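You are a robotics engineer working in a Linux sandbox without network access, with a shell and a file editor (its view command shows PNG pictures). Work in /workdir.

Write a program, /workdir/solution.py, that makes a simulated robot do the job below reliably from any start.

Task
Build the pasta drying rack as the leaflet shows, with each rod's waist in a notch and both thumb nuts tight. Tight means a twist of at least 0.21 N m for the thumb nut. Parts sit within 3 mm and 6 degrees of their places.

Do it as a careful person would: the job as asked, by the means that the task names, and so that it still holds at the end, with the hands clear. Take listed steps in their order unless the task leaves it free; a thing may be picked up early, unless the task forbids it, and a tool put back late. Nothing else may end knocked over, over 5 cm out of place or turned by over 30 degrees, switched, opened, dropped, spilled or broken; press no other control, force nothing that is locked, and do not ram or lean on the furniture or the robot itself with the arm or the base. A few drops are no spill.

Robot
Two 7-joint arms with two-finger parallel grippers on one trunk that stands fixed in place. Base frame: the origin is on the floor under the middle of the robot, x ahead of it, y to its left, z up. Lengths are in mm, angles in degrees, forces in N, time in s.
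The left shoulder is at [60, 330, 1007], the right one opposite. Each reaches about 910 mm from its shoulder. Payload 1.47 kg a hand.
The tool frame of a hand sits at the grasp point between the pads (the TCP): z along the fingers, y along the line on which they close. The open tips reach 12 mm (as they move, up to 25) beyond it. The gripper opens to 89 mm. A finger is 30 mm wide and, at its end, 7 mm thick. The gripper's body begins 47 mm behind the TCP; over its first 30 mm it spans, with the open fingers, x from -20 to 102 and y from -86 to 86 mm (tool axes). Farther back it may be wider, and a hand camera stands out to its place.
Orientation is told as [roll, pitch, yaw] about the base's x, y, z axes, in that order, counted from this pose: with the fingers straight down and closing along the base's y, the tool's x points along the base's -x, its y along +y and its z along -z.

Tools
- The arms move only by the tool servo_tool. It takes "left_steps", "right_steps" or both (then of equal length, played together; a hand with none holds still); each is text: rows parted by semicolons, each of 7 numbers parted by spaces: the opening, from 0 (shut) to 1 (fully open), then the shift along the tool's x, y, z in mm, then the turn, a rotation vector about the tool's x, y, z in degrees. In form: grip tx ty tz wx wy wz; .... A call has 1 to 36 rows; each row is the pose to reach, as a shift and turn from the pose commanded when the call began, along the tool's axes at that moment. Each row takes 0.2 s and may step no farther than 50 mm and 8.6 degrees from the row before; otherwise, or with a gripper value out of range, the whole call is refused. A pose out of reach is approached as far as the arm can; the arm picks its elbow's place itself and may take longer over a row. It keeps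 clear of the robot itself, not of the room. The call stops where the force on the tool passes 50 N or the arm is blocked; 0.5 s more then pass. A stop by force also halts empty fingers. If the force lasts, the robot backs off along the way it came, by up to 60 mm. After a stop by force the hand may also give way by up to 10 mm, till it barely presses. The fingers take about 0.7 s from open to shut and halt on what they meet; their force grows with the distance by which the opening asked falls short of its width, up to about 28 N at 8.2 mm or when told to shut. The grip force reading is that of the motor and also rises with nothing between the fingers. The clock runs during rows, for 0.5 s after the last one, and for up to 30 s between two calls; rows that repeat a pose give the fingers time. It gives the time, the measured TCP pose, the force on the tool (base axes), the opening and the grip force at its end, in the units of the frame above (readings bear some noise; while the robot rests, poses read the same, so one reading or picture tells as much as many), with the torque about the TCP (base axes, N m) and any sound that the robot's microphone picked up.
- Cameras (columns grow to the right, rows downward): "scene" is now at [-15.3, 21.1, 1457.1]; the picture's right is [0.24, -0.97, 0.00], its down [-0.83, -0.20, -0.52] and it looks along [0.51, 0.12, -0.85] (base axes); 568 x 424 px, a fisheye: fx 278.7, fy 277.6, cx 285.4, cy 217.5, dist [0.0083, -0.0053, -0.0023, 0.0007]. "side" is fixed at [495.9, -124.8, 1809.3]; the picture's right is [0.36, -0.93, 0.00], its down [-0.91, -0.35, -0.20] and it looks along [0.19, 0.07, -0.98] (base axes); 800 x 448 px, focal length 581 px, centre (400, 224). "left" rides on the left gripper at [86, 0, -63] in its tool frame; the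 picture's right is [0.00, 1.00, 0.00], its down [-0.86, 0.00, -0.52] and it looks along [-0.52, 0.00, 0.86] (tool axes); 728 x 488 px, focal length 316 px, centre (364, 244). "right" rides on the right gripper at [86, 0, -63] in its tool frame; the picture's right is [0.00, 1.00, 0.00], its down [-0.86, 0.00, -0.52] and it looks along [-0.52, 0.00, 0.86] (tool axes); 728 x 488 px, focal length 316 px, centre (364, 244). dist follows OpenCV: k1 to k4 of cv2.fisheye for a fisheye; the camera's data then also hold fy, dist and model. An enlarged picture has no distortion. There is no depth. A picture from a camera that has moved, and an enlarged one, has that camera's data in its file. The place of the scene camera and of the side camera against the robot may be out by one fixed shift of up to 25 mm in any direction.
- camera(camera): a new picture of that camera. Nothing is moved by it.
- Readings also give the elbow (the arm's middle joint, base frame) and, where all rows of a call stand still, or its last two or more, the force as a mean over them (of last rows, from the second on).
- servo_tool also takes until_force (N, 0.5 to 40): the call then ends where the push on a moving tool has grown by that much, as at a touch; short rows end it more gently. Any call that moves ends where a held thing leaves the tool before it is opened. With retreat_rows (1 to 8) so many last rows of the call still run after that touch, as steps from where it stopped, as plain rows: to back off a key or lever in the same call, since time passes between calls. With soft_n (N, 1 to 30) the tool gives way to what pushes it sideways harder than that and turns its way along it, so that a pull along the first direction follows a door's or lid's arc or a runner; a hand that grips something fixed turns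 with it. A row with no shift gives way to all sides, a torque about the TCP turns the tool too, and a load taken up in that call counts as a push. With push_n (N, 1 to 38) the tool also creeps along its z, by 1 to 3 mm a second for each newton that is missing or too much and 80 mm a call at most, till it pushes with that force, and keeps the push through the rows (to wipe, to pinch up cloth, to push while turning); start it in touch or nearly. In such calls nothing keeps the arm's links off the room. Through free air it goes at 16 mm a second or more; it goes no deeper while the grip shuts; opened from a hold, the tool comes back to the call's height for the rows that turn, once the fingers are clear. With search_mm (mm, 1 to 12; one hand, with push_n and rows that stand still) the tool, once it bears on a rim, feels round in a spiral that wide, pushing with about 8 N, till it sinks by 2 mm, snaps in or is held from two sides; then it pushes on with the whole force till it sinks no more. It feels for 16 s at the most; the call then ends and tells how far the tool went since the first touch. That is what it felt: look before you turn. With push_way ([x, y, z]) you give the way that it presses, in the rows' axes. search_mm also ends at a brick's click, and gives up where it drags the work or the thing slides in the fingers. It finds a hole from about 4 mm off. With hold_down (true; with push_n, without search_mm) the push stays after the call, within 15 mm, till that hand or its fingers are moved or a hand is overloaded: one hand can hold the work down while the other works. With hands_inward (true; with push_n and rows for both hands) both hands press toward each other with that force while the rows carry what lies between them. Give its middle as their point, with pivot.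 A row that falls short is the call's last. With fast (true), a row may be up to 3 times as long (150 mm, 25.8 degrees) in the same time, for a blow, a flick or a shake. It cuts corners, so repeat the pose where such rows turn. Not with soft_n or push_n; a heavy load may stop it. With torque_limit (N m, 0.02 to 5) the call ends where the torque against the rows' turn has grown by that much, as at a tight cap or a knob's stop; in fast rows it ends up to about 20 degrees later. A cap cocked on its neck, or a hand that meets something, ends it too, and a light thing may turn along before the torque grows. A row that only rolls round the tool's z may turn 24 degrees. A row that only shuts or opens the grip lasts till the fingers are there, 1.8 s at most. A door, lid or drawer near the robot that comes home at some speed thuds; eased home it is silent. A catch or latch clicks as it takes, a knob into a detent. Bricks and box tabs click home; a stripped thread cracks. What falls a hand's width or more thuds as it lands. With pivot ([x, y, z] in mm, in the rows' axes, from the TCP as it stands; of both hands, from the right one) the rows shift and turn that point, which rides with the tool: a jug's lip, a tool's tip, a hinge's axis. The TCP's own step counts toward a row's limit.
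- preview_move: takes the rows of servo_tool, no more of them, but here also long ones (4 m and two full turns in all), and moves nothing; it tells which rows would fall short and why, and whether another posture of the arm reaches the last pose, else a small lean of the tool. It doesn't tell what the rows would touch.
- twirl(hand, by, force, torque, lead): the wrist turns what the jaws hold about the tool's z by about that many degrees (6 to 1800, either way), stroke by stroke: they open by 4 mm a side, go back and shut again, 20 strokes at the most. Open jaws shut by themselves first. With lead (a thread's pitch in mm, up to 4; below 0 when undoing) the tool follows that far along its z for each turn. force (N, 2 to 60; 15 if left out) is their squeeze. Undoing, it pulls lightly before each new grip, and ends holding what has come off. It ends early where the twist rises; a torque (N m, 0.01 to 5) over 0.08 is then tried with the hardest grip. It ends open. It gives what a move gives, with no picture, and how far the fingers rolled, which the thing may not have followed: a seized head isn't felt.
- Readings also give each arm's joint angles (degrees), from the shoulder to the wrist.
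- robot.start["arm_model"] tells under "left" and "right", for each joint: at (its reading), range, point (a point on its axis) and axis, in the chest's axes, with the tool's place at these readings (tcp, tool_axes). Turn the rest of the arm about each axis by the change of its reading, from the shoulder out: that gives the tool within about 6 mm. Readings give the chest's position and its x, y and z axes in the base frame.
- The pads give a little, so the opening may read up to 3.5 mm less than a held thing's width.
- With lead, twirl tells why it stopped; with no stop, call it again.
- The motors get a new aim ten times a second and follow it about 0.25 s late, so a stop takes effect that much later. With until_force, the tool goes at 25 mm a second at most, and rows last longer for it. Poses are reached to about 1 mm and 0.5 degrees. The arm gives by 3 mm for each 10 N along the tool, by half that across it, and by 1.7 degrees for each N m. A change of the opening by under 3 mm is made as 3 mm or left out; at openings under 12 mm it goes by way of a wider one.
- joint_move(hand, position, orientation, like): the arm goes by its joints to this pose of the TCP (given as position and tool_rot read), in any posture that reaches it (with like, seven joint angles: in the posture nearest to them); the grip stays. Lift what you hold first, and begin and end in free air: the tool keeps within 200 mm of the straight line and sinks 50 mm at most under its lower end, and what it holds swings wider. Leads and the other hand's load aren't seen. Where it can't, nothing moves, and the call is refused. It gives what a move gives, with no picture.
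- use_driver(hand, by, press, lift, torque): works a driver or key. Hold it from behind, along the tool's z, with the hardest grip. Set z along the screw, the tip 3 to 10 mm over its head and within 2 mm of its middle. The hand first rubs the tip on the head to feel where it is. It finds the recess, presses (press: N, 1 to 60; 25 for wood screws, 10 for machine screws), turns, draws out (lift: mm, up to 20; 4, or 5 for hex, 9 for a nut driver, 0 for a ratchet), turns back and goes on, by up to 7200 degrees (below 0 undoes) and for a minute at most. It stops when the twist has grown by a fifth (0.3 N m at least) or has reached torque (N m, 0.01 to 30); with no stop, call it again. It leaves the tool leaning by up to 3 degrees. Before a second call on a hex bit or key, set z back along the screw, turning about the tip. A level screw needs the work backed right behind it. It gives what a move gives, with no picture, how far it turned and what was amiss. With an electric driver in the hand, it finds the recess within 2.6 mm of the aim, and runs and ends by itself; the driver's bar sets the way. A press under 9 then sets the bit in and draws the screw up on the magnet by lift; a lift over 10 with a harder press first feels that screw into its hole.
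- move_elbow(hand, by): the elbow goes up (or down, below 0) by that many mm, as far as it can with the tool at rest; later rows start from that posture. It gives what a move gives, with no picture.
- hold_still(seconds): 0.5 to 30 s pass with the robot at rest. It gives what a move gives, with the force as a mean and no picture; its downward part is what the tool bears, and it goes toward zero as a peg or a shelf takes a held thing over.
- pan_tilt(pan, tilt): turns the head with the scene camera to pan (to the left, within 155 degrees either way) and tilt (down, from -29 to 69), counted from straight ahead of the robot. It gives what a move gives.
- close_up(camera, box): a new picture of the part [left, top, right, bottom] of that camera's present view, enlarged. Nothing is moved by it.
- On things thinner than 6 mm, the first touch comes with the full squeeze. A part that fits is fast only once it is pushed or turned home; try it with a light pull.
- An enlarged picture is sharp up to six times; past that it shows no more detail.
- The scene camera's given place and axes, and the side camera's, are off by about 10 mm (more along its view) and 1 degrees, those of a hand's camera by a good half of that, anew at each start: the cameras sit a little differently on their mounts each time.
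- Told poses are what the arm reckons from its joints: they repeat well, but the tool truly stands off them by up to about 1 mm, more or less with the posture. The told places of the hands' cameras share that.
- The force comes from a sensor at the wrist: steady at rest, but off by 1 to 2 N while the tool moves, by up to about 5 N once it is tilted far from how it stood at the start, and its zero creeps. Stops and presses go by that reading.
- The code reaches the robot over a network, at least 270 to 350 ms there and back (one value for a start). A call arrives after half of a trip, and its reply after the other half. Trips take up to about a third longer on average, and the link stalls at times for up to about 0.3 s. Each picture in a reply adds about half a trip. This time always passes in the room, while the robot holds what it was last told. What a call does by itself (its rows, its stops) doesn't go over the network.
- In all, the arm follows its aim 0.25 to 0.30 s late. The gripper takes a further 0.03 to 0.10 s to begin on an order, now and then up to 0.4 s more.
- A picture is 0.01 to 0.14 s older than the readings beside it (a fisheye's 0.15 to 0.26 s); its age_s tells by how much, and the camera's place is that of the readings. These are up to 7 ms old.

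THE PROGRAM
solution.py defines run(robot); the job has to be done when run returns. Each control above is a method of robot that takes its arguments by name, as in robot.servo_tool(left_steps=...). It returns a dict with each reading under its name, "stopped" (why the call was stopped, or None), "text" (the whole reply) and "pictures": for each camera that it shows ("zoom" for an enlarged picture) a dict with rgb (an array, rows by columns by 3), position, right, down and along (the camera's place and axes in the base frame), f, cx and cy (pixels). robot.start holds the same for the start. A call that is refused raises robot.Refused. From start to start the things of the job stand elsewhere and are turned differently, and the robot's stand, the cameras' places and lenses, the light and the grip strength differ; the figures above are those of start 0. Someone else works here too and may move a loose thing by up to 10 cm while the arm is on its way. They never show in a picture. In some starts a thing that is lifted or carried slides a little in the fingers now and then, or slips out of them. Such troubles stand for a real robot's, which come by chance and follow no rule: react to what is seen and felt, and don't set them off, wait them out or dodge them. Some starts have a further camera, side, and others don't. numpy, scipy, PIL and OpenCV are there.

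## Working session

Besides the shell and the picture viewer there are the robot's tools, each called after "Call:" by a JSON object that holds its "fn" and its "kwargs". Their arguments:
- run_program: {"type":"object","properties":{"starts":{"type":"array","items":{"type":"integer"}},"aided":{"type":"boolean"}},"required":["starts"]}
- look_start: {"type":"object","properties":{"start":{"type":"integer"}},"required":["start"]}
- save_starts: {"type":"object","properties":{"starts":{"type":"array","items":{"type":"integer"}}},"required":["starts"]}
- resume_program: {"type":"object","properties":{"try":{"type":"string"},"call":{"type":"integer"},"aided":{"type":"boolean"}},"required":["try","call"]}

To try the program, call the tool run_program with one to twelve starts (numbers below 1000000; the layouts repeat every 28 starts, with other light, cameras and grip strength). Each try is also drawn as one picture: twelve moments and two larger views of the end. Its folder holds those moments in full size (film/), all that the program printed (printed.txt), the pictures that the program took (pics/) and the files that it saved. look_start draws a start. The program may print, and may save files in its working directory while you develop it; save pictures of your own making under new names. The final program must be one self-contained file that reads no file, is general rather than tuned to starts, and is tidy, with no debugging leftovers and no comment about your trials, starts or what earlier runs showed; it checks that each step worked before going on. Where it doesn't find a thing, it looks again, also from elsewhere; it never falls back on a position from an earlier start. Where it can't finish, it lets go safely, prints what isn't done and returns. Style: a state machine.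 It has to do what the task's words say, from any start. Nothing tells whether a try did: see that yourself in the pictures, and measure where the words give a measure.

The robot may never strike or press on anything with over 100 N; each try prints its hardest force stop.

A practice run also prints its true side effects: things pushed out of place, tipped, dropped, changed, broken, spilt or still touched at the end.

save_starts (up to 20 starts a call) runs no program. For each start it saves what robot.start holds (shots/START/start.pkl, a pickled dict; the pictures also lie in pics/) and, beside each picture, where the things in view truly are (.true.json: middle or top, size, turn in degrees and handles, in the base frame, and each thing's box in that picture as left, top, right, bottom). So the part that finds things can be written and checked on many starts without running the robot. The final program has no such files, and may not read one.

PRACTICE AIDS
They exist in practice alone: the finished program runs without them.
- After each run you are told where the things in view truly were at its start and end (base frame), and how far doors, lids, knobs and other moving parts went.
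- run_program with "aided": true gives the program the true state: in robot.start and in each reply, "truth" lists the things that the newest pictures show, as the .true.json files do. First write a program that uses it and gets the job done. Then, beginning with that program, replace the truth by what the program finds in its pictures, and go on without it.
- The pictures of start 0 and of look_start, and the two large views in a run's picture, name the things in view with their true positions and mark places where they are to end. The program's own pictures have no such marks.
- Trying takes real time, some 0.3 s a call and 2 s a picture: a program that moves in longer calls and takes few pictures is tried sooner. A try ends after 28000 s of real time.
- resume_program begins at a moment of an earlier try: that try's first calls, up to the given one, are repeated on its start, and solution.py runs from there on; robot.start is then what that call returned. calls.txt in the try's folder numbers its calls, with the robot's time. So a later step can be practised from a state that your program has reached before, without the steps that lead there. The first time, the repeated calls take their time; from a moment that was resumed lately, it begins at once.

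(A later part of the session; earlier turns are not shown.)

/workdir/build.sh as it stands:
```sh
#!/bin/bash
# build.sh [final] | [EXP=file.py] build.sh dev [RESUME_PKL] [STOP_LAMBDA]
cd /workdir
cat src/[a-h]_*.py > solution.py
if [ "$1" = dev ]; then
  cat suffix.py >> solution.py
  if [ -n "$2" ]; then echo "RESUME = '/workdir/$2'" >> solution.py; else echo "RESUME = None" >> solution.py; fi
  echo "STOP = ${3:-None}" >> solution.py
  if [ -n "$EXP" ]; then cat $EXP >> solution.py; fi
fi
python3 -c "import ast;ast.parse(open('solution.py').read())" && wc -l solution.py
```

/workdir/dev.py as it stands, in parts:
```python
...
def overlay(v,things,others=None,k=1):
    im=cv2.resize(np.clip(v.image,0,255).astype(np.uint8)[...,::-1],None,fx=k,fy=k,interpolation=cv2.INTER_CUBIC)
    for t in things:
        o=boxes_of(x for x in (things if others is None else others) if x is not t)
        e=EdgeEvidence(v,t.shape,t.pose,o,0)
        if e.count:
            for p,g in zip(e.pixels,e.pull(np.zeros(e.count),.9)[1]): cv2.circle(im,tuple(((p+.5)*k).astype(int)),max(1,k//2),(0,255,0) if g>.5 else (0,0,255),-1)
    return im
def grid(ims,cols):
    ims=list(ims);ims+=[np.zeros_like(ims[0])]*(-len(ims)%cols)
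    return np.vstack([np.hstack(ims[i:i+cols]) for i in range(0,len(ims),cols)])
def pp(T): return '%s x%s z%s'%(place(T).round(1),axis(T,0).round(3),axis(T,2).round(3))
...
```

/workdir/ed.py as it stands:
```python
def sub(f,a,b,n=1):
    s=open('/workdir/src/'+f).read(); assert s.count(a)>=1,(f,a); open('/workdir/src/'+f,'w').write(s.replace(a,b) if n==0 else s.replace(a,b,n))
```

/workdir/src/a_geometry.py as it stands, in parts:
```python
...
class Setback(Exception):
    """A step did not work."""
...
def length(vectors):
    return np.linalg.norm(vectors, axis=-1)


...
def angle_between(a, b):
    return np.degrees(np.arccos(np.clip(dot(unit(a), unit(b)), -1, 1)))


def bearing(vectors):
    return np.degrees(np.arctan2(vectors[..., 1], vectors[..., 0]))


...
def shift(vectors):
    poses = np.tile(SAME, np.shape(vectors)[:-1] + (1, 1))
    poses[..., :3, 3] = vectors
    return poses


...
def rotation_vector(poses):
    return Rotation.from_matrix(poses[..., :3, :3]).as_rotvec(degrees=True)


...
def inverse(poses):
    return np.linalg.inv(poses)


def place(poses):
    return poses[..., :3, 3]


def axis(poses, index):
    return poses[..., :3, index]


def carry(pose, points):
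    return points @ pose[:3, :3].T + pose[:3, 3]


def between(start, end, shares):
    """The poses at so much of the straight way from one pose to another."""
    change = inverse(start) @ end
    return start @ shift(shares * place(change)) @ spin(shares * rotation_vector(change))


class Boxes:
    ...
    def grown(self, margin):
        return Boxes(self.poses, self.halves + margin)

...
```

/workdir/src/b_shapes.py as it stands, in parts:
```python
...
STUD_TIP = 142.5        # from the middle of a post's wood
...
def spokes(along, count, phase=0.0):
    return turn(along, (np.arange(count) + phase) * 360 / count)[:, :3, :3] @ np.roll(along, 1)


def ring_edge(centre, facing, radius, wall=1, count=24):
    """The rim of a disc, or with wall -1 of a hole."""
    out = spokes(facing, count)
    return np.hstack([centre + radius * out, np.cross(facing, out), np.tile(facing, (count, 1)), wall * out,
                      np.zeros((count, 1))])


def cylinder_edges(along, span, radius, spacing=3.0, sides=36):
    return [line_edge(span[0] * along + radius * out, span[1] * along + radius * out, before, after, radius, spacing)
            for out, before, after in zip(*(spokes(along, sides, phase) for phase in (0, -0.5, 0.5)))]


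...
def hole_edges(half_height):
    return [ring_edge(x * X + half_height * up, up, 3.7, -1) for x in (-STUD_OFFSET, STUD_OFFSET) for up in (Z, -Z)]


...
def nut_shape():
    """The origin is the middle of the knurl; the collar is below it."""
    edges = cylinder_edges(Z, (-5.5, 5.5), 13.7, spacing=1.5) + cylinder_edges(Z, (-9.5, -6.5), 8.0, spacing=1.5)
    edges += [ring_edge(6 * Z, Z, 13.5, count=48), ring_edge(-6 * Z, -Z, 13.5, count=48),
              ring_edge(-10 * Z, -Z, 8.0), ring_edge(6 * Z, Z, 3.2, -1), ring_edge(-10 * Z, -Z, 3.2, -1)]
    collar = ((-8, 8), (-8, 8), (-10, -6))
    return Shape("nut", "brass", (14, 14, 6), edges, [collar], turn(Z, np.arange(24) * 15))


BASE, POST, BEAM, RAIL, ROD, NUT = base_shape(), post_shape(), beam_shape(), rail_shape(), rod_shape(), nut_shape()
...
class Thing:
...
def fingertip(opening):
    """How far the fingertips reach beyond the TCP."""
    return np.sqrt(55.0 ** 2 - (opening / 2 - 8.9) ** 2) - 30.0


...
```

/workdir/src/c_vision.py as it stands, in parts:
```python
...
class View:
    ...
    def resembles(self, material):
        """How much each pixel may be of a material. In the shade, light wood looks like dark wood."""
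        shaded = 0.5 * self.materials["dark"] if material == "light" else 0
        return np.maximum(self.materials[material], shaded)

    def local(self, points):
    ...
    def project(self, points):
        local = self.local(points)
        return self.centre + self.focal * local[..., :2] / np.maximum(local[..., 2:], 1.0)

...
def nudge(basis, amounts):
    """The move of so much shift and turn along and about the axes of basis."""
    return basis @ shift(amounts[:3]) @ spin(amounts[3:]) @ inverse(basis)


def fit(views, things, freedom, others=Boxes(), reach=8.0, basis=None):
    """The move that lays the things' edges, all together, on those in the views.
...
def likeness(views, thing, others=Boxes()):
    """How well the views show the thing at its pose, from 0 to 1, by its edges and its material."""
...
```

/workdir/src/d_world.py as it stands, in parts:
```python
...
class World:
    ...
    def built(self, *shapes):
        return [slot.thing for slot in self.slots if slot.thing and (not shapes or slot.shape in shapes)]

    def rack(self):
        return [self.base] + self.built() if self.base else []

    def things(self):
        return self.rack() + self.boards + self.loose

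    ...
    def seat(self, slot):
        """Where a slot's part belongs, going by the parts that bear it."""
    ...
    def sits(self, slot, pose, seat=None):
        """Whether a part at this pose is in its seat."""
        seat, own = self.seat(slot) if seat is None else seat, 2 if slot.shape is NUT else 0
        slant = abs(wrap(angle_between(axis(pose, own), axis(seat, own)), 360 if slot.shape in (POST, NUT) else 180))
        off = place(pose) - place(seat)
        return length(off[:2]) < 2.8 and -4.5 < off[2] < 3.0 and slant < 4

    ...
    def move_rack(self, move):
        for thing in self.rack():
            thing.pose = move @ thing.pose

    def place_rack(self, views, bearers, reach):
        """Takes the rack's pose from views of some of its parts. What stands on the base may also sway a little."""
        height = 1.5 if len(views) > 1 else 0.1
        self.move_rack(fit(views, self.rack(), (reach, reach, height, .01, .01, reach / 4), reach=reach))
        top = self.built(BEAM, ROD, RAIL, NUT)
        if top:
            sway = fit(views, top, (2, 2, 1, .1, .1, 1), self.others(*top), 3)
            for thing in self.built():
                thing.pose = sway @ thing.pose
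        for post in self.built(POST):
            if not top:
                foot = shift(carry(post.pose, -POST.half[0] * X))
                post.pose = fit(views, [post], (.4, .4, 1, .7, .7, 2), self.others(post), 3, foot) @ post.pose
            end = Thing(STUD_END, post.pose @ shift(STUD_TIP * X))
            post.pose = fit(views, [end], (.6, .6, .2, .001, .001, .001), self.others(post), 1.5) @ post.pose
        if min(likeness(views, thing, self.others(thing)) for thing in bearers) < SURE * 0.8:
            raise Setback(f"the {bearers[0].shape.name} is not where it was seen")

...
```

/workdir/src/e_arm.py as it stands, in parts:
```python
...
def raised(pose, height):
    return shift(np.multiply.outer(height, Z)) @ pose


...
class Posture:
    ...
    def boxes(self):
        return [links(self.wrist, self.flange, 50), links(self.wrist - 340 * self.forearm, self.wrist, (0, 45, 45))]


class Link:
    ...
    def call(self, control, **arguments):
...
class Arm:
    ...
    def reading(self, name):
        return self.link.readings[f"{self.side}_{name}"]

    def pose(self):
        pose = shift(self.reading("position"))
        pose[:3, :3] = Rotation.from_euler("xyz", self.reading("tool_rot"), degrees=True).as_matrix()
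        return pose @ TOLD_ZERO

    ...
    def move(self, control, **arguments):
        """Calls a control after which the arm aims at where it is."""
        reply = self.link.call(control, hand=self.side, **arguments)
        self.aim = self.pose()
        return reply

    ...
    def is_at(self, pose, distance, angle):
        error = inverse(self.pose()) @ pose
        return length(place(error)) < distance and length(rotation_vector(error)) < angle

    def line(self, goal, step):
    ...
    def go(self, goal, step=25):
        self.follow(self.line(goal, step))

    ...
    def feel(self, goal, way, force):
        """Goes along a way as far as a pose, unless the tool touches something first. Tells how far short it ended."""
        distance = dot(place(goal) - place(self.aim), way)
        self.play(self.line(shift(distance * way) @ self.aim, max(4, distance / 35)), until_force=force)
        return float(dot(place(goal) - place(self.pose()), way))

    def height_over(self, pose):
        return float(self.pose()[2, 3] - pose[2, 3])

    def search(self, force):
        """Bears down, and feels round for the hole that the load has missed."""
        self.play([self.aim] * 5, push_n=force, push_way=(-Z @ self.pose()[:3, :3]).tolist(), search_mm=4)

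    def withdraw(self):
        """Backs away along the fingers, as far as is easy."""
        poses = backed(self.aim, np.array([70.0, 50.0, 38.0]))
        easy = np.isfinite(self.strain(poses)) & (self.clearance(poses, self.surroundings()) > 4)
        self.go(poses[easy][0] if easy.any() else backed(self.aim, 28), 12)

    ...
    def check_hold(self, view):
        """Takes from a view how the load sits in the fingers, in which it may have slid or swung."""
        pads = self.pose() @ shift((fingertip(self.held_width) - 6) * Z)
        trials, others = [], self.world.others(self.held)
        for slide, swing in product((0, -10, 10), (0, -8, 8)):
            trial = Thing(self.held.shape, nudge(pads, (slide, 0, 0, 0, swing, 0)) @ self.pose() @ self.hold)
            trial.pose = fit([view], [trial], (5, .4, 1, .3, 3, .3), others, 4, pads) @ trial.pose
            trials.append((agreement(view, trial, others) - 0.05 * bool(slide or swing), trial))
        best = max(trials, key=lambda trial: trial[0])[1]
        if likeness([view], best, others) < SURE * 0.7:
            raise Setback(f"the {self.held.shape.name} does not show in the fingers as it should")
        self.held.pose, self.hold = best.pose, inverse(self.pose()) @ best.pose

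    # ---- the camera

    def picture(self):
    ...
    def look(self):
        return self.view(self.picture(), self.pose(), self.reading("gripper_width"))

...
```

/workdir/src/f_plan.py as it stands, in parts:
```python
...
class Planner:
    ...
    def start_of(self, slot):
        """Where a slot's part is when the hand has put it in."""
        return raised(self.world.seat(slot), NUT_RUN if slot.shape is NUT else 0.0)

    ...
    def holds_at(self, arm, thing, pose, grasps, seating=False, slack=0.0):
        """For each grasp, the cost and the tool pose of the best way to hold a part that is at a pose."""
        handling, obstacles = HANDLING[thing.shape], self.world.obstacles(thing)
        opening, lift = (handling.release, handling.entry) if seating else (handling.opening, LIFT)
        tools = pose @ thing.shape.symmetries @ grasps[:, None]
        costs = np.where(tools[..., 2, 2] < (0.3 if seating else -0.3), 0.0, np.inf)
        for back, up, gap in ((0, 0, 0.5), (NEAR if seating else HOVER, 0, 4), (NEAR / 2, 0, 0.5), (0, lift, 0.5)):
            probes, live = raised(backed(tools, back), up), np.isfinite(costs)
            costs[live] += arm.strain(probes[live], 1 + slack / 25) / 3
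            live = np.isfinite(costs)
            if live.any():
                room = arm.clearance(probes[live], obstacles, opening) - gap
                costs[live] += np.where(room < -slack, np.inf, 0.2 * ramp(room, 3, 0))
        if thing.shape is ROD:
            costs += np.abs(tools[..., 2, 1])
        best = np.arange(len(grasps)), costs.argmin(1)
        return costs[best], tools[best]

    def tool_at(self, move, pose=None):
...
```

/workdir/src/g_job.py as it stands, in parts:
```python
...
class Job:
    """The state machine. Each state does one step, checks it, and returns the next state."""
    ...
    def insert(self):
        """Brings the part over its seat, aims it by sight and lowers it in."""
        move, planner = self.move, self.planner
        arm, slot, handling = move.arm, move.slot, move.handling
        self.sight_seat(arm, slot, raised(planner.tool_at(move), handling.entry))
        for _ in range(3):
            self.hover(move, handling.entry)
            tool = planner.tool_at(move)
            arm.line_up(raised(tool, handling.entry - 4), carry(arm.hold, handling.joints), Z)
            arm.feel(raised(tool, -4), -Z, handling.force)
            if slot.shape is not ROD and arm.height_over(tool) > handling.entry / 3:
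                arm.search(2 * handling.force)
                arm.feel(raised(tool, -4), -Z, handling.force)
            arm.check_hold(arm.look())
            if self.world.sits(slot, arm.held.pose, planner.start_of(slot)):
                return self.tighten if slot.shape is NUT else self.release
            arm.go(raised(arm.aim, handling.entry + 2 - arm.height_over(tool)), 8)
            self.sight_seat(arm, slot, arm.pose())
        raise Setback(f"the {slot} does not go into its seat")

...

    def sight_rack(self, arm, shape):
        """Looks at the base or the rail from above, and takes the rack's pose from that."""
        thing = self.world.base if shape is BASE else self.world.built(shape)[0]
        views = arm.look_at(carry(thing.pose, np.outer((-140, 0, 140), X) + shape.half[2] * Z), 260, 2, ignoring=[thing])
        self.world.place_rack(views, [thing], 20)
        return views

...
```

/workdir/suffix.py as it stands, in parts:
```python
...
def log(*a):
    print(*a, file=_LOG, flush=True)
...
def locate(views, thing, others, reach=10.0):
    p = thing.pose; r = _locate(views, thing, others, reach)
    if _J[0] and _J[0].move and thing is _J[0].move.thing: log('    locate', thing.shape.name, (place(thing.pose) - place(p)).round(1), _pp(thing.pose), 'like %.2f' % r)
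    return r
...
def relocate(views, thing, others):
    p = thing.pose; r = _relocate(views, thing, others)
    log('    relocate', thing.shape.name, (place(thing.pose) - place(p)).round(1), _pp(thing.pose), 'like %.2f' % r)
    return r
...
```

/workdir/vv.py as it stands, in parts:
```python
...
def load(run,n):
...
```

View /workdir/v/o.png

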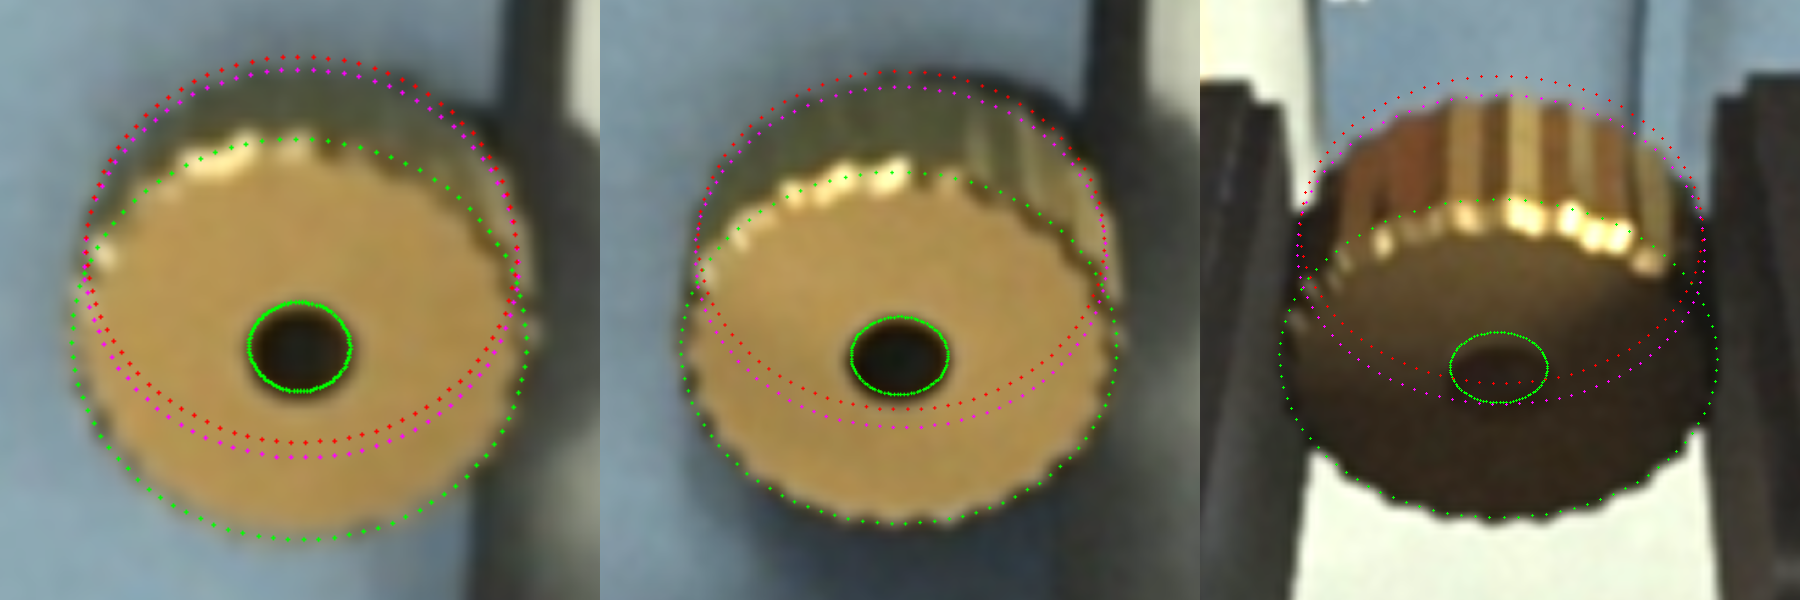

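```bash
cd /workdir && python3 - <<'EOF'
from ed import sub
sub('b_shapes.py','''def ring_edge(centre, facing, radius, wall=1, count=24):
    """The rim of a disc, or with wall -1 of a hole."""
    out = spokes(facing, count)
    return np.hstack([centre + radius * out, np.cross(facing, out), np.tile(facing, (count, 1)), wall * out,
                      np.zeros((count, 1))])
''','''def ring_edge(centre, facing, radius, wall=1.0, count=24):
    """The rim of a disc, or with wall below 0 of a hole. The nearer wall is to 0, the less it shows from behind."""
    out = spokes(facing, count)
    return np.hstack([centre + radius * out, np.cross(facing, out), np.tile(facing, (count, 1)),
                      wall * out + np.sqrt(1 - wall ** 2) * facing, np.zeros((count, 1))])
''')
sub('b_shapes.py','''ring_edge(x * X + half_height * up, up, 3.7, -1)''','''ring_edge(x * X + half_height * up, up, 3.7, -0.2)''')
sub('b_shapes.py','''    edges = cylinder_edges(Z, (-5.5, 5.5), 13.7, spacing=1.5) + cylinder_edges(Z, (-9.5, -6.5), 8.0, spacing=1.5)
    edges += [ring_edge(6 * Z, Z, 13.5, count=48), ring_edge(-6 * Z, -Z, 13.5, count=48),
              ring_edge(-10 * Z, -Z, 8.0), ring_edge(6 * Z, Z, 3.2, -1), ring_edge(-10 * Z, -Z, 3.2, -1)]
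''','''    edges = cylinder_edges(Z, (-5, 5), 13.7, spacing=1.5)
    edges += [ring_edge(5.4 * Z, Z, 13.3, count=48), ring_edge(-5.4 * Z, -Z, 13.3, count=48),
              ring_edge(-9.8 * Z, -Z, 7.8, 0.6), ring_edge(6 * Z, Z, 3.1, -0.2), ring_edge(-10 * Z, -Z, 3.1, -0.2)]
''')
EOF
cat > t22.py <<'EOF'
from vv import *
vs=[load('015',n) for n in (487,490)]
W=vs[0][1];nut=min((t for t in W.loose if t.shape is NUT),key=lambda t:length(place(t.pose)-(662,-639,760)))
print('before',pp(nut.pose))
for views in ([vs[0][0]],[vs[1][0]],[vs[0][0],vs[1][0]]):
    t=Thing(NUT,shift((662,-639,762)));l=relocate(views,t,W.others(nut));print(pp(t.pose),round(l,2))
    t=Thing(NUT,shift((662,-639,762)));l=locate(views,t,W.others(nut));print('  free',pp(t.pose),round(l,2))
h0=shift((0.4,-.1,17.5))@np.diag([1,-1,-1,1.])
ims=[]
for n in (498,502,506,511,516,520,525,529):
    v,W,a,d=load('015',n)
    others=W.others(a.held);pads=a.pose()@shift((fingertip(a.held_width)-6)*Z)
    out=[]
    for fr in ((2,.3,.5,.1,.3,.1),(3,.4,3,.3,3,.3)):
        t=Thing(NUT,a.pose()@h0)
        t.pose=fit([v],[t],fr,others,3,pads)@t.pose
        H=inverse(a.pose())@t.pose
        out.append('%s %s L%.2f'%(place(H).round(1),rotation_vector(H@inverse(h0)).round(1),likeness([v],t,others)))
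    tr=min((t for t in d['truth'] if 'nut' in t['name']),key=lambda t:length(t['centre']-place(a.pose())))
    print(n,*out,'true',carry(inverse(a.pose()),np.array(tr['centre'])+(0,0,2)).round(1))
    c=v.project(place(t.pose)).astype(int);ims.append(overlay(v,[t],[],4)[(c[1]-48)*4:(c[1]+48)*4,(c[0]-48)*4:(c[0]+48)*4])
cv2.imwrite('v/o.png',grid(ims,4))
EOF
python3 t22.py
```

```text
before [ 663.5 -639.2  760.7] x[1. 0. 0.] z[-0.  0.  1.]
[ 663.3 -639.1  762.5] x[ 1.    -0.    -0.001] z[0.001 0.    1.   ] 0.88
  free [ 663.5 -639.1  763. ] x[ 1. -0. -0.] z[0. 0. 1.] 0.88
[ 663.8 -639.1  762.7] x[ 1.    -0.    -0.002] z[0.002 0.001 1.   ] 0.91
  free [ 664.8 -639.1  764.1] x[ 1. -0. -0.] z[0. 0. 1.] 0.91
[ 663.4 -639.1  762.3] x[ 1.    -0.    -0.001] z[0.001 0.001 1.   ] 0.89
  free [ 663.6 -639.1  762.6] x[ 1. -0. -0.] z[0. 0. 1.] 0.89
498 [ 0.6 -0.1 17.2] [ 0.  -0.3  0. ] L0.71 [ 0.4 -0.1 17.4] [ 0.  -1.3  0. ] L0.71 true [ 0.4 -0.1 17.7]
502 [ 0.7 -0.1 17.1] [-0.  -0.3  0. ] L0.70 [ 0.4 -0.1 17.3] [-0.  -1.3 -0. ] L0.72 true [-0.1  0.3 17.2]
506 [ 0.8 -0.1 17. ] [ 0.  -0.3  0. ] L0.52 [ 1.  -0.  16.6] [ 0.1 -1.8  0. ] L0.53 true [ 0.  -0.3 17.6]
511 [ 0.8  0.  16.9] [ 0.  -0.2  0. ] L0.59 [ 1.1  0.  16.6] [ 0.  -0.5  0. ] L0.60 true [ 2.4 -0.  17.3]
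516 [ 0.8 -0.1 17. ] [ 0.  -0.3  0. ] L0.45 [ 0.8 -0.1 16.9] [ 0.1 -1.   0. ] L0.45 true [ 0.5  0.8 17.2]
520 [-1.  -0.2 17.6] [0.  0.2 0. ] L0.30 [ 0.3 -0.  16.4] [ 0.   1.8 -0. ] L0.32 true [-0.1 -0.  16.8]
525 [-0.3 -0.1 16.9] [ 0. -0. -0.] L0.54 [ 0.4 -0.  16.2] [ 0.1  0.2 -0. ] L0.55 true [ 0.3  1.  16.9]
529 [-0.6 -0.1 17.3] [-0.  0.  0.] L0.32 [-0.2 -0.1 16.9] [-0.   0.3  0. ] L0.32 true [-0.4  0.4 16.7]
```

View /workdir/v/o.png

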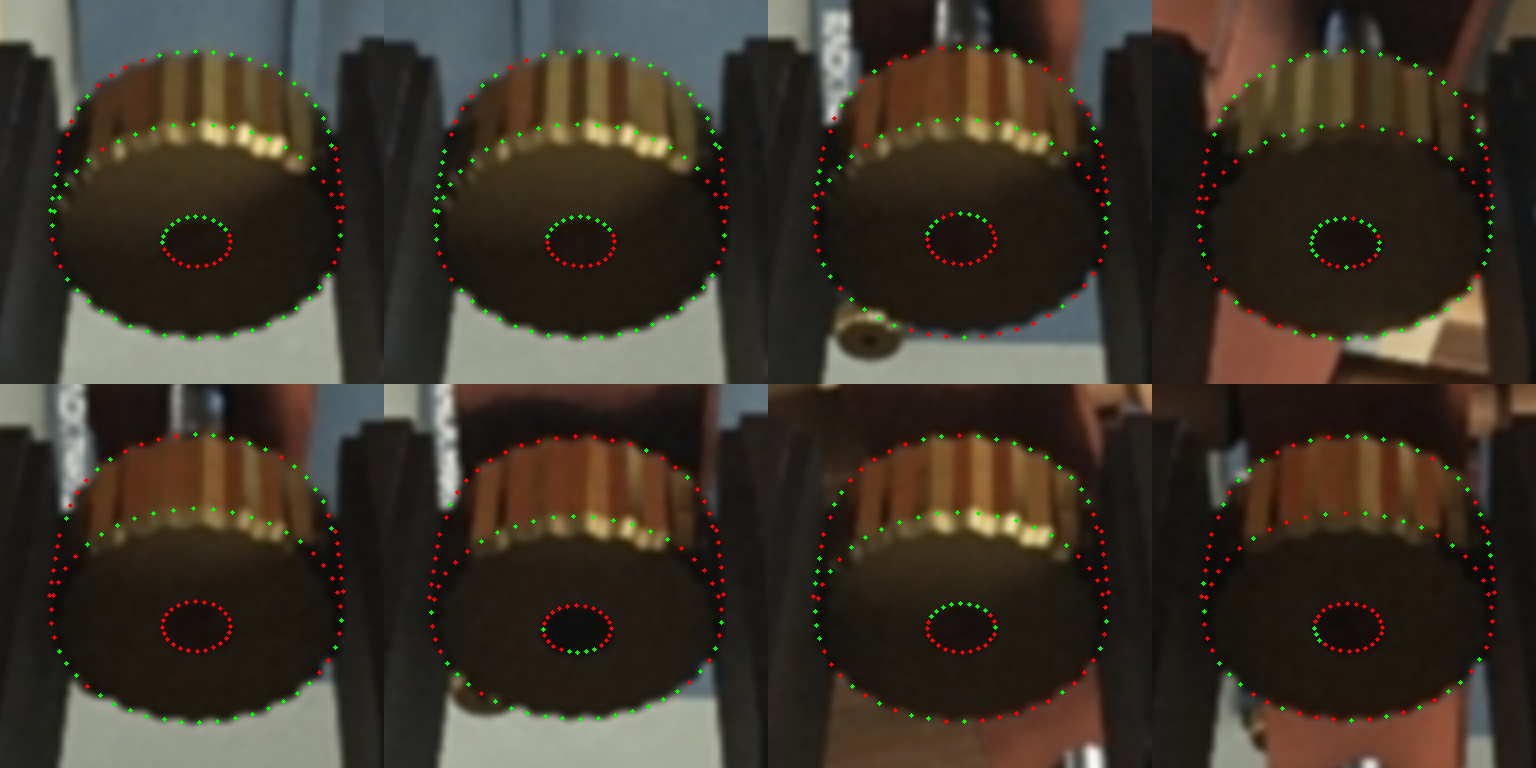

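```bash
cd /workdir && grep -E "^OFF" runs/016_start2/log.txt | cut -c1-200; grep -n -i "twirl" runs/009_start0/printed.txt | head -5 | cut -c1-400; ls runs/009_start0 | head -20
```

```text
OFF (0, 4) nut [ 0.7  3.8 -2.8] [-0.7  0.   0.1]
OFF   pull [(np.float64(2.1), -0.7), (np.float64(2.8), -0.6), (np.float64(4.6), -0.5), (np.float64(6.6), -0.7)]
OFF (0, 3) nut [-0.1  2.8 -2.7] [ 0.1  0.1 -0.1]
OFF   pull [(np.float64(1.2), -0.6), (np.float64(3.4), -0.9), (np.float64(3.9), -1.0), (np.float64(5.9), -0.7)]
OFF (0, 2.2) nut [ 0.2  2.  -2.8] [-0.7  0.1 -0.1]
OFF   pull [(np.float64(1.4), -0.6), (np.float64(3.7), -0.6), (np.float64(4.2), -0.5), (np.float64(5.9), -0.6)]
OFF (0, 1.5) nut [ 0.1  1.9 -3. ] [-0.5  0.2 -0.1]
OFF   pull [(np.float64(1.8), -0.6), (np.float64(2.8), -0.5), (np.float64(4.8), -0.5), (np.float64(6.1), -0.5)]
OFF (0, 0.7) nut [-0.2  0.6 -5.4] [-0.4 -0.4  0.5]
OFF   pull [(np.float64(0.0), -2.3), (np.float64(2.4), -2.7), (np.float64(3.6), -2.6), (np.float64(5.4), -2.9)]
OFF   undone w 41.4 -0.20000000000004547
calls.txt
clamp rail_done.pkl
clamp rail_done.png
clamp rail_grip.pkl
clamp rail_grip.png
clamp rail_over.pkl
clamp rail_over.png
clamp rail_touch.pkl
clamp rail_touch.png
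film
film.png
nut_end.pkl
nut_end.png
nut_end2.pkl
nut_end2.png
nut_grip.pkl
nut_grip.png
nut_grip2.pkl
nut_grip2.png
nut_over.pkl
```

```bash
cd /workdir && python3 - <<'EOF'
from ed import sub
sub('c_vision.py','''        """How much each pixel may be of a material. In the shade, light wood looks like dark wood."""
        shaded = 0.5 * self.materials["dark"] if material == "light" else 0
        return np.maximum(self.materials[material], shaded)
''','''        """How much each pixel may be of a material. Light wood looks dark in the shade, and brass mirrors things."""
        doubles = {"light": ["dark"], "brass": ["dark", "black"]}.get(material, [])
        return np.max([self.materials[material]] + [0.5 * self.materials[double] for double in doubles], 0)
''')
sub('e_arm.py','''    def withdraw(self):''','''    def burden(self):
        """The weight that the tool bears at rest."""
        self.link.call("hold_still", seconds=0.5)
        return -self.reading("force")[2]

    def withdraw(self):''')
sub('e_arm.py','''        trials, others = [], self.world.others(self.held)
        for slide, swing in product((0, -10, 10), (0, -8, 8)):
            trial = Thing(self.held.shape, nudge(pads, (slide, 0, 0, 0, swing, 0)) @ self.pose() @ self.hold)
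            trial.pose = fit([view], [trial], (5, .4, 1, .3, 3, .3), others, 4, pads) @ trial.pose
''','''        trials, others = [], self.world.others(self.held)
        small = self.held.shape is NUT
        freedom = (2, .3, .5, .1, .3, .1) if small else (5, .4, 1, .3, 3, .3)
        for slide, swing in product((0, -4, 4) if small else (0, -10, 10), (0, -8, 8)):
            trial = Thing(self.held.shape, nudge(pads, (slide, 0, 0, 0, swing, 0)) @ self.pose() @ self.hold)
            trial.pose = fit([view], [trial], freedom, others, 4, pads) @ trial.pose
''')
sub('d_world.py','''        self.move_rack(fit(views, self.rack(), (reach, reach, height, .01, .01, reach / 4), reach=reach))
        top = self.built(BEAM, ROD, RAIL, NUT)
        if top:
            sway = fit(views, top, (2, 2, 1, .1, .1, 1), self.others(*top), 3)
''','''        frame_parts, top = [self.base] + self.built(POST, BEAM, RAIL), self.built(BEAM, RAIL)
        freedom = (reach, reach, height, .01, .01, reach / (12 if top else 4))
        self.move_rack(fit(views, frame_parts, freedom, self.others(*frame_parts), reach))
        if top:
            sway = fit(views, top, (2, 2, 1, .1, .1, .5), self.others(*top), 3)
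''')
sub('f_plan.py','''            costs += np.abs(tools[..., 2, 1])
''','''            costs += np.abs(tools[..., 2, 1])
        if arm.held is thing:
            costs += angle_between(axis(tools, 0), axis(arm.pose(), 0)) / 500
''')
sub('g_job.py','''            arm.feel(raised(tool, -4), -Z, handling.force)
            if slot.shape is not ROD and arm.height_over(tool) > handling.entry / 3:
                arm.search(2 * handling.force)
                arm.feel(raised(tool, -4), -Z, handling.force)
            arm.check_hold(arm.look())
            if self.world.sits(slot, arm.held.pose, planner.start_of(slot)):
                return self.tighten if slot.shape is NUT else self.release
''','''            if slot.shape is NUT and self.start_nut(move, tool):
                return self.tighten
            if slot.shape is not NUT and self.lower_in(move, tool):
                return self.release
''')
sub('g_job.py','''    def sight_rack(self, arm, shape):''','''    def lower_in(self, move, tool):
        """Lowers the part till it bears, feeling for its hole if need be. Tells whether it is in its seat."""
        arm, handling = move.arm, move.handling
        arm.feel(raised(tool, -4), -Z, handling.force)
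        if move.slot.shape is not ROD and arm.height_over(tool) > handling.entry / 3:
            arm.search(2 * handling.force)
            arm.feel(raised(tool, -4), -Z, handling.force)
        arm.check_hold(arm.look())
        return self.world.sits(move.slot, arm.held.pose)

    def start_nut(self, move, tool):
        """Sets the nut on its stud, feeling for it if need be. A light pull tells whether the thread holds it."""
        arm, force = move.arm, move.handling.force
        weight = arm.burden()
        for may_search in (True, False):
            arm.feel(raised(tool, -4), -Z, force)
            arm.go(raised(arm.pose(), 3))
            holds = arm.burden() > weight + 1.0
            if holds or may_search:
                arm.feel(raised(tool, -4), -Z, force)
            if holds:
                return True
            if may_search:
                arm.search(2 * force)
        return False

    def sight_rack(self, arm, shape):''')
EOF
python3 t22.py; cat > t23.py <<'EOF'
from vv import *
vs=[load('015',n) for n in (498,502)]
views=[]
for v,W,a,d in vs:
    v.in_the_way+=a.held.boxes().grown(2);views.append(v)
W=vs[0][1]
def show(): print('base',place(W.base.pose).round(1),bearing(axis(W.base.pose,0)).round(2),'rail',place(W.built(RAIL)[0].pose).round(1),[carry(t.pose,STUD_TIP*X).round(1) for t in W.built(POST)])
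show();W.place_rack(views,W.built(RAIL),6);show();W.place_rack(views,W.built(RAIL),6);show()
print([(t['name'],t['centre'],t['yaw']) for t in d['truth'] if 'post' in t['name'] or 'base' in t['name'] or 'rail' in t['name']])
EOF
python3 t23.py
```

```text
before [ 663.5 -639.2  760.7] x[1. 0. 0.] z[-0.  0.  1.]
[ 663.3 -639.1  762.5] x[ 1. -0. -0.] z[0. 0. 1.] 0.92
  free [ 664.1 -639.1  764.3] x[ 1. -0. -0.] z[0. 0. 1.] 0.91
[ 663.9 -639.   762.8] x[ 1.    -0.    -0.002] z[0.002 0.001 1.   ] 0.91
  free [ 664.9 -639.1  764.2] x[ 1. -0. -0.] z[0. 0. 1.] 0.91
[ 663.4 -639.1  762.3] x[ 1.    -0.    -0.001] z[0.001 0.    1.   ] 0.91
  free [ 663.5 -639.   762.6] x[ 1. -0. -0.] z[0. 0. 1.] 0.91
498 [ 0.6 -0.1 17.1] [-0.  -0.3  0. ] L0.77 [ 0.4 -0.1 17.3] [-0.  -1.3 -0. ] L0.78 true [ 0.4 -0.1 17.7]
502 [ 0.7 -0.1 17.1] [-0.  -0.3  0. ] L0.74 [ 0.5 -0.1 17.2] [ 0.  -1.2  0. ] L0.76 true [-0.1  0.3 17.2]
506 [ 0.9 -0.  16.8] [-0.  -0.3  0. ] L0.66 [ 1.  -0.  16.6] [ 0.1 -1.3  0. ] L0.67 true [ 0.  -0.3 17.6]
511 [ 0.8  0.  16.9] [ 0.  -0.2  0. ] L0.65 [ 1.   0.  16.6] [ 0.  -0.5  0. ] L0.65 true [ 2.4 -0.  17.3]
516 [ 0.8 -0.  16.9] [ 0.  -0.3  0. ] L0.64 [ 1.  -0.  16.7] [ 0.1 -0.8  0. ] L0.65 true [ 0.5  0.8 17.2]
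520 [-0.7 -0.1 17.2] [ 0.   0.3 -0. ] L0.56 [ 0.4  0.  16.1] [ 0.   1.9 -0. ] L0.58 true [-0.1 -0.  16.8]
525 [-0.3 -0.1 16.9] [ 0. -0. -0.] L0.63 [ 0.3 -0.  16.3] [ 0.1  0.3 -0. ] L0.64 true [ 0.3  1.  16.9]
529 [-0.5 -0.1 17.1] [-0.  0. -0.] L0.52 [ 0.1 -0.  16.5] [-0.   0.7  0. ] L0.53 true [-0.4  0.4 16.7]
base [ 610.9 -198.5  755.4] 89.53 rail [ 611.4 -199.3  977.3] [array([611.9, -81.7, 992.4]), array([ 609.7, -317.5,  992.4])]
base [ 610.8 -198.5  755.5] 89.52 rail [ 611.6 -199.2  977.7] [array([612.5, -81.6, 992.7]), array([ 609.8, -317.4,  992.6])]
base [ 610.7 -198.6  755.3] 89.54 rail [ 611.7 -199.2  977.6] [array([612.7, -81.6, 992.7]), array([ 609.8, -317.4,  992.6])]
[('pasta rack base', [611.0, -200.0, 754.0], -91.0), ('square post', [613.0, -82.0, 868.0], -1.0), ('square post', [610.0, -318.0, 868.0], -1.0), ('clamp rail', [612.0, -200.0, 977.0], 89.0)]
```

```bash
cd /workdir && python3 - <<'EOF'
from ed import sub
sub('e_arm.py','''            raise Setback(f"the {self.held.shape.name} does not show in the fingers as it should")
        self.held.pose, self.hold = best.pose, inverse(self.pose()) @ best.pose
''','''            raise Setback(f"the {self.held.shape.name} does not show in the fingers as it should")
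        # A nut is better known from where it lay than from such a view, unless it has plainly moved.
        if not (small and is_near(best.pose, self.pose() @ self.hold, 1.5, 3)):
            self.held.pose, self.hold = best.pose, inverse(self.pose()) @ best.pose
''')
sub('e_arm.py','''        error = inverse(self.pose()) @ pose
        return length(place(error)) < distance and length(rotation_vector(error)) < angle
''','''        return is_near(self.pose(), pose, distance, angle)
''')
sub('a_geometry.py','''def between(start, end, shares):''','''def is_near(pose, other, distance, angle):
    error = inverse(pose) @ other
    return length(place(error)) < distance and length(rotation_vector(error)) < angle


def between(start, end, shares):''')
EOF
cat > x3.py <<'EOF'
_sn=Job.start_nut;_first=[1]
def _start_nut(self,move,tool):
    if _first:
        _first.pop();tool=shift((1.8,2.2,0))@tool;move.arm.go(raised(tool,8))
    return _sn(self,move,tool)
Job.start_nut=_start_nut
_b=Arm.burden
def _burden(self):
    r=_b(self);log('    burden',r);return r
Arm.burden=_burden
EOF
EXP=x3.py ./build.sh dev runs/015_start2/s0481.pkl "lambda job,name: job.setbacks>=2"; ls runs/015_start2/*.pkl | grep -v "/v0"
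```

```text
2062 solution.py
runs/015_start2/room.pkl
runs/015_start2/s0168.pkl
runs/015_start2/s0217.pkl
runs/015_start2/s0247.pkl
runs/015_start2/s0279.pkl
runs/015_start2/s0309.pkl
runs/015_start2/s0340.pkl
runs/015_start2/s0372.pkl
runs/015_start2/s0401.pkl
runs/015_start2/s0437.pkl
runs/015_start2/s0481.pkl
runs/015_start2/s0520.pkl
runs/015_start2/s0529.pkl
```

Call:
{"fn": "resume_program", "kwargs": {"try": "015_start2", "call": 481, "aided": true}}

```text
start 2: the program ran to its end; ended at 1300 s after 265 calls; force stops 0; side effects: rack nut1 is still touched; picture: runs/017_start2/film.png
truly, at the start (base frame, mm): pasta rack base middle [733.0, -201.0, 754.0], turned -91.0 degrees; square post middle [711.0, -532.0, 771.0], turned -92.0 degrees; square post middle [709.0, -582.0, 771.0], turned -92.0 degrees; notched beam middle [713.0, -420.0, 770.0], turned -2.0 degrees; clamp rail middle [711.0, -478.0, 766.0], turned -2.0 degrees; drying rod middle [698.0, 200.0, 768.0], turned -91.0 degrees; drying rod middle [697.0, 169.0, 768.0], turned -91.0 degrees; drying rod middle [696.0, 138.0, 768.0], turned -91.0 degrees; drying rod middle [695.0, 107.0, 768.0], turned -91.0 degrees; drying rod middle [695.0, 76.0, 768.0], turned -91.0 degrees; drying rod middle [694.0, 45.0, 768.0], turned -91.0 degrees; drying rod middle [693.0, 14.0, 768.0], turned -91.0 degrees; drying rod middle [693.0, -17.0, 768.0], turned -91.0 degrees; thumb nut middle [663.0, -640.0, 760.0], turned -3.0 degrees; thumb nut middle [569.0, -629.0, 760.0], turned 59.0 degrees; rack rod board middle [695.0, 91.0, 754.0], turned -91.0 degrees
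truly, at the end (base frame, mm): pasta rack base middle [611.0, -199.0, 754.0], turned -91.0 degrees; square post middle [613.0, -81.0, 869.0], turned -1.0 degrees; square post middle [610.0, -317.0, 868.0], turned -3.0 degrees; notched beam middle [610.0, -199.0, 961.0], turned 89.0 degrees; clamp rail middle [611.0, -200.0, 977.0], turned 89.0 degrees; drying rod middle [611.0, -105.0, 966.0], turned -92.0 degrees; drying rod middle [611.0, -132.0, 966.0], turned -91.0 degrees; drying rod middle [610.0, -159.0, 966.0], turned -91.0 degrees; drying rod middle [610.0, -186.0, 966.0], turned -90.0 degrees; drying rod middle [610.0, -213.0, 966.0], turned -91.0 degrees; drying rod middle [610.0, -240.0, 966.0], turned -91.0 degrees; drying rod middle [610.0, -267.0, 966.0], turned -91.0 degrees; drying rod middle [609.0, -294.0, 966.0], turned -90.0 degrees; thumb nut middle [610.0, -317.0, 991.0], turned -25.0 degrees; thumb nut middle [537.0, -129.0, 1010.0], turned 67.0 degrees; rack rod board middle [695.0, 91.0, 754.0], turned -91.0 degrees
Setback in insert: the left nut does not go into its seat.
Setback in insert: the left nut does not go into its seat.
calls 746 real 1213
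```

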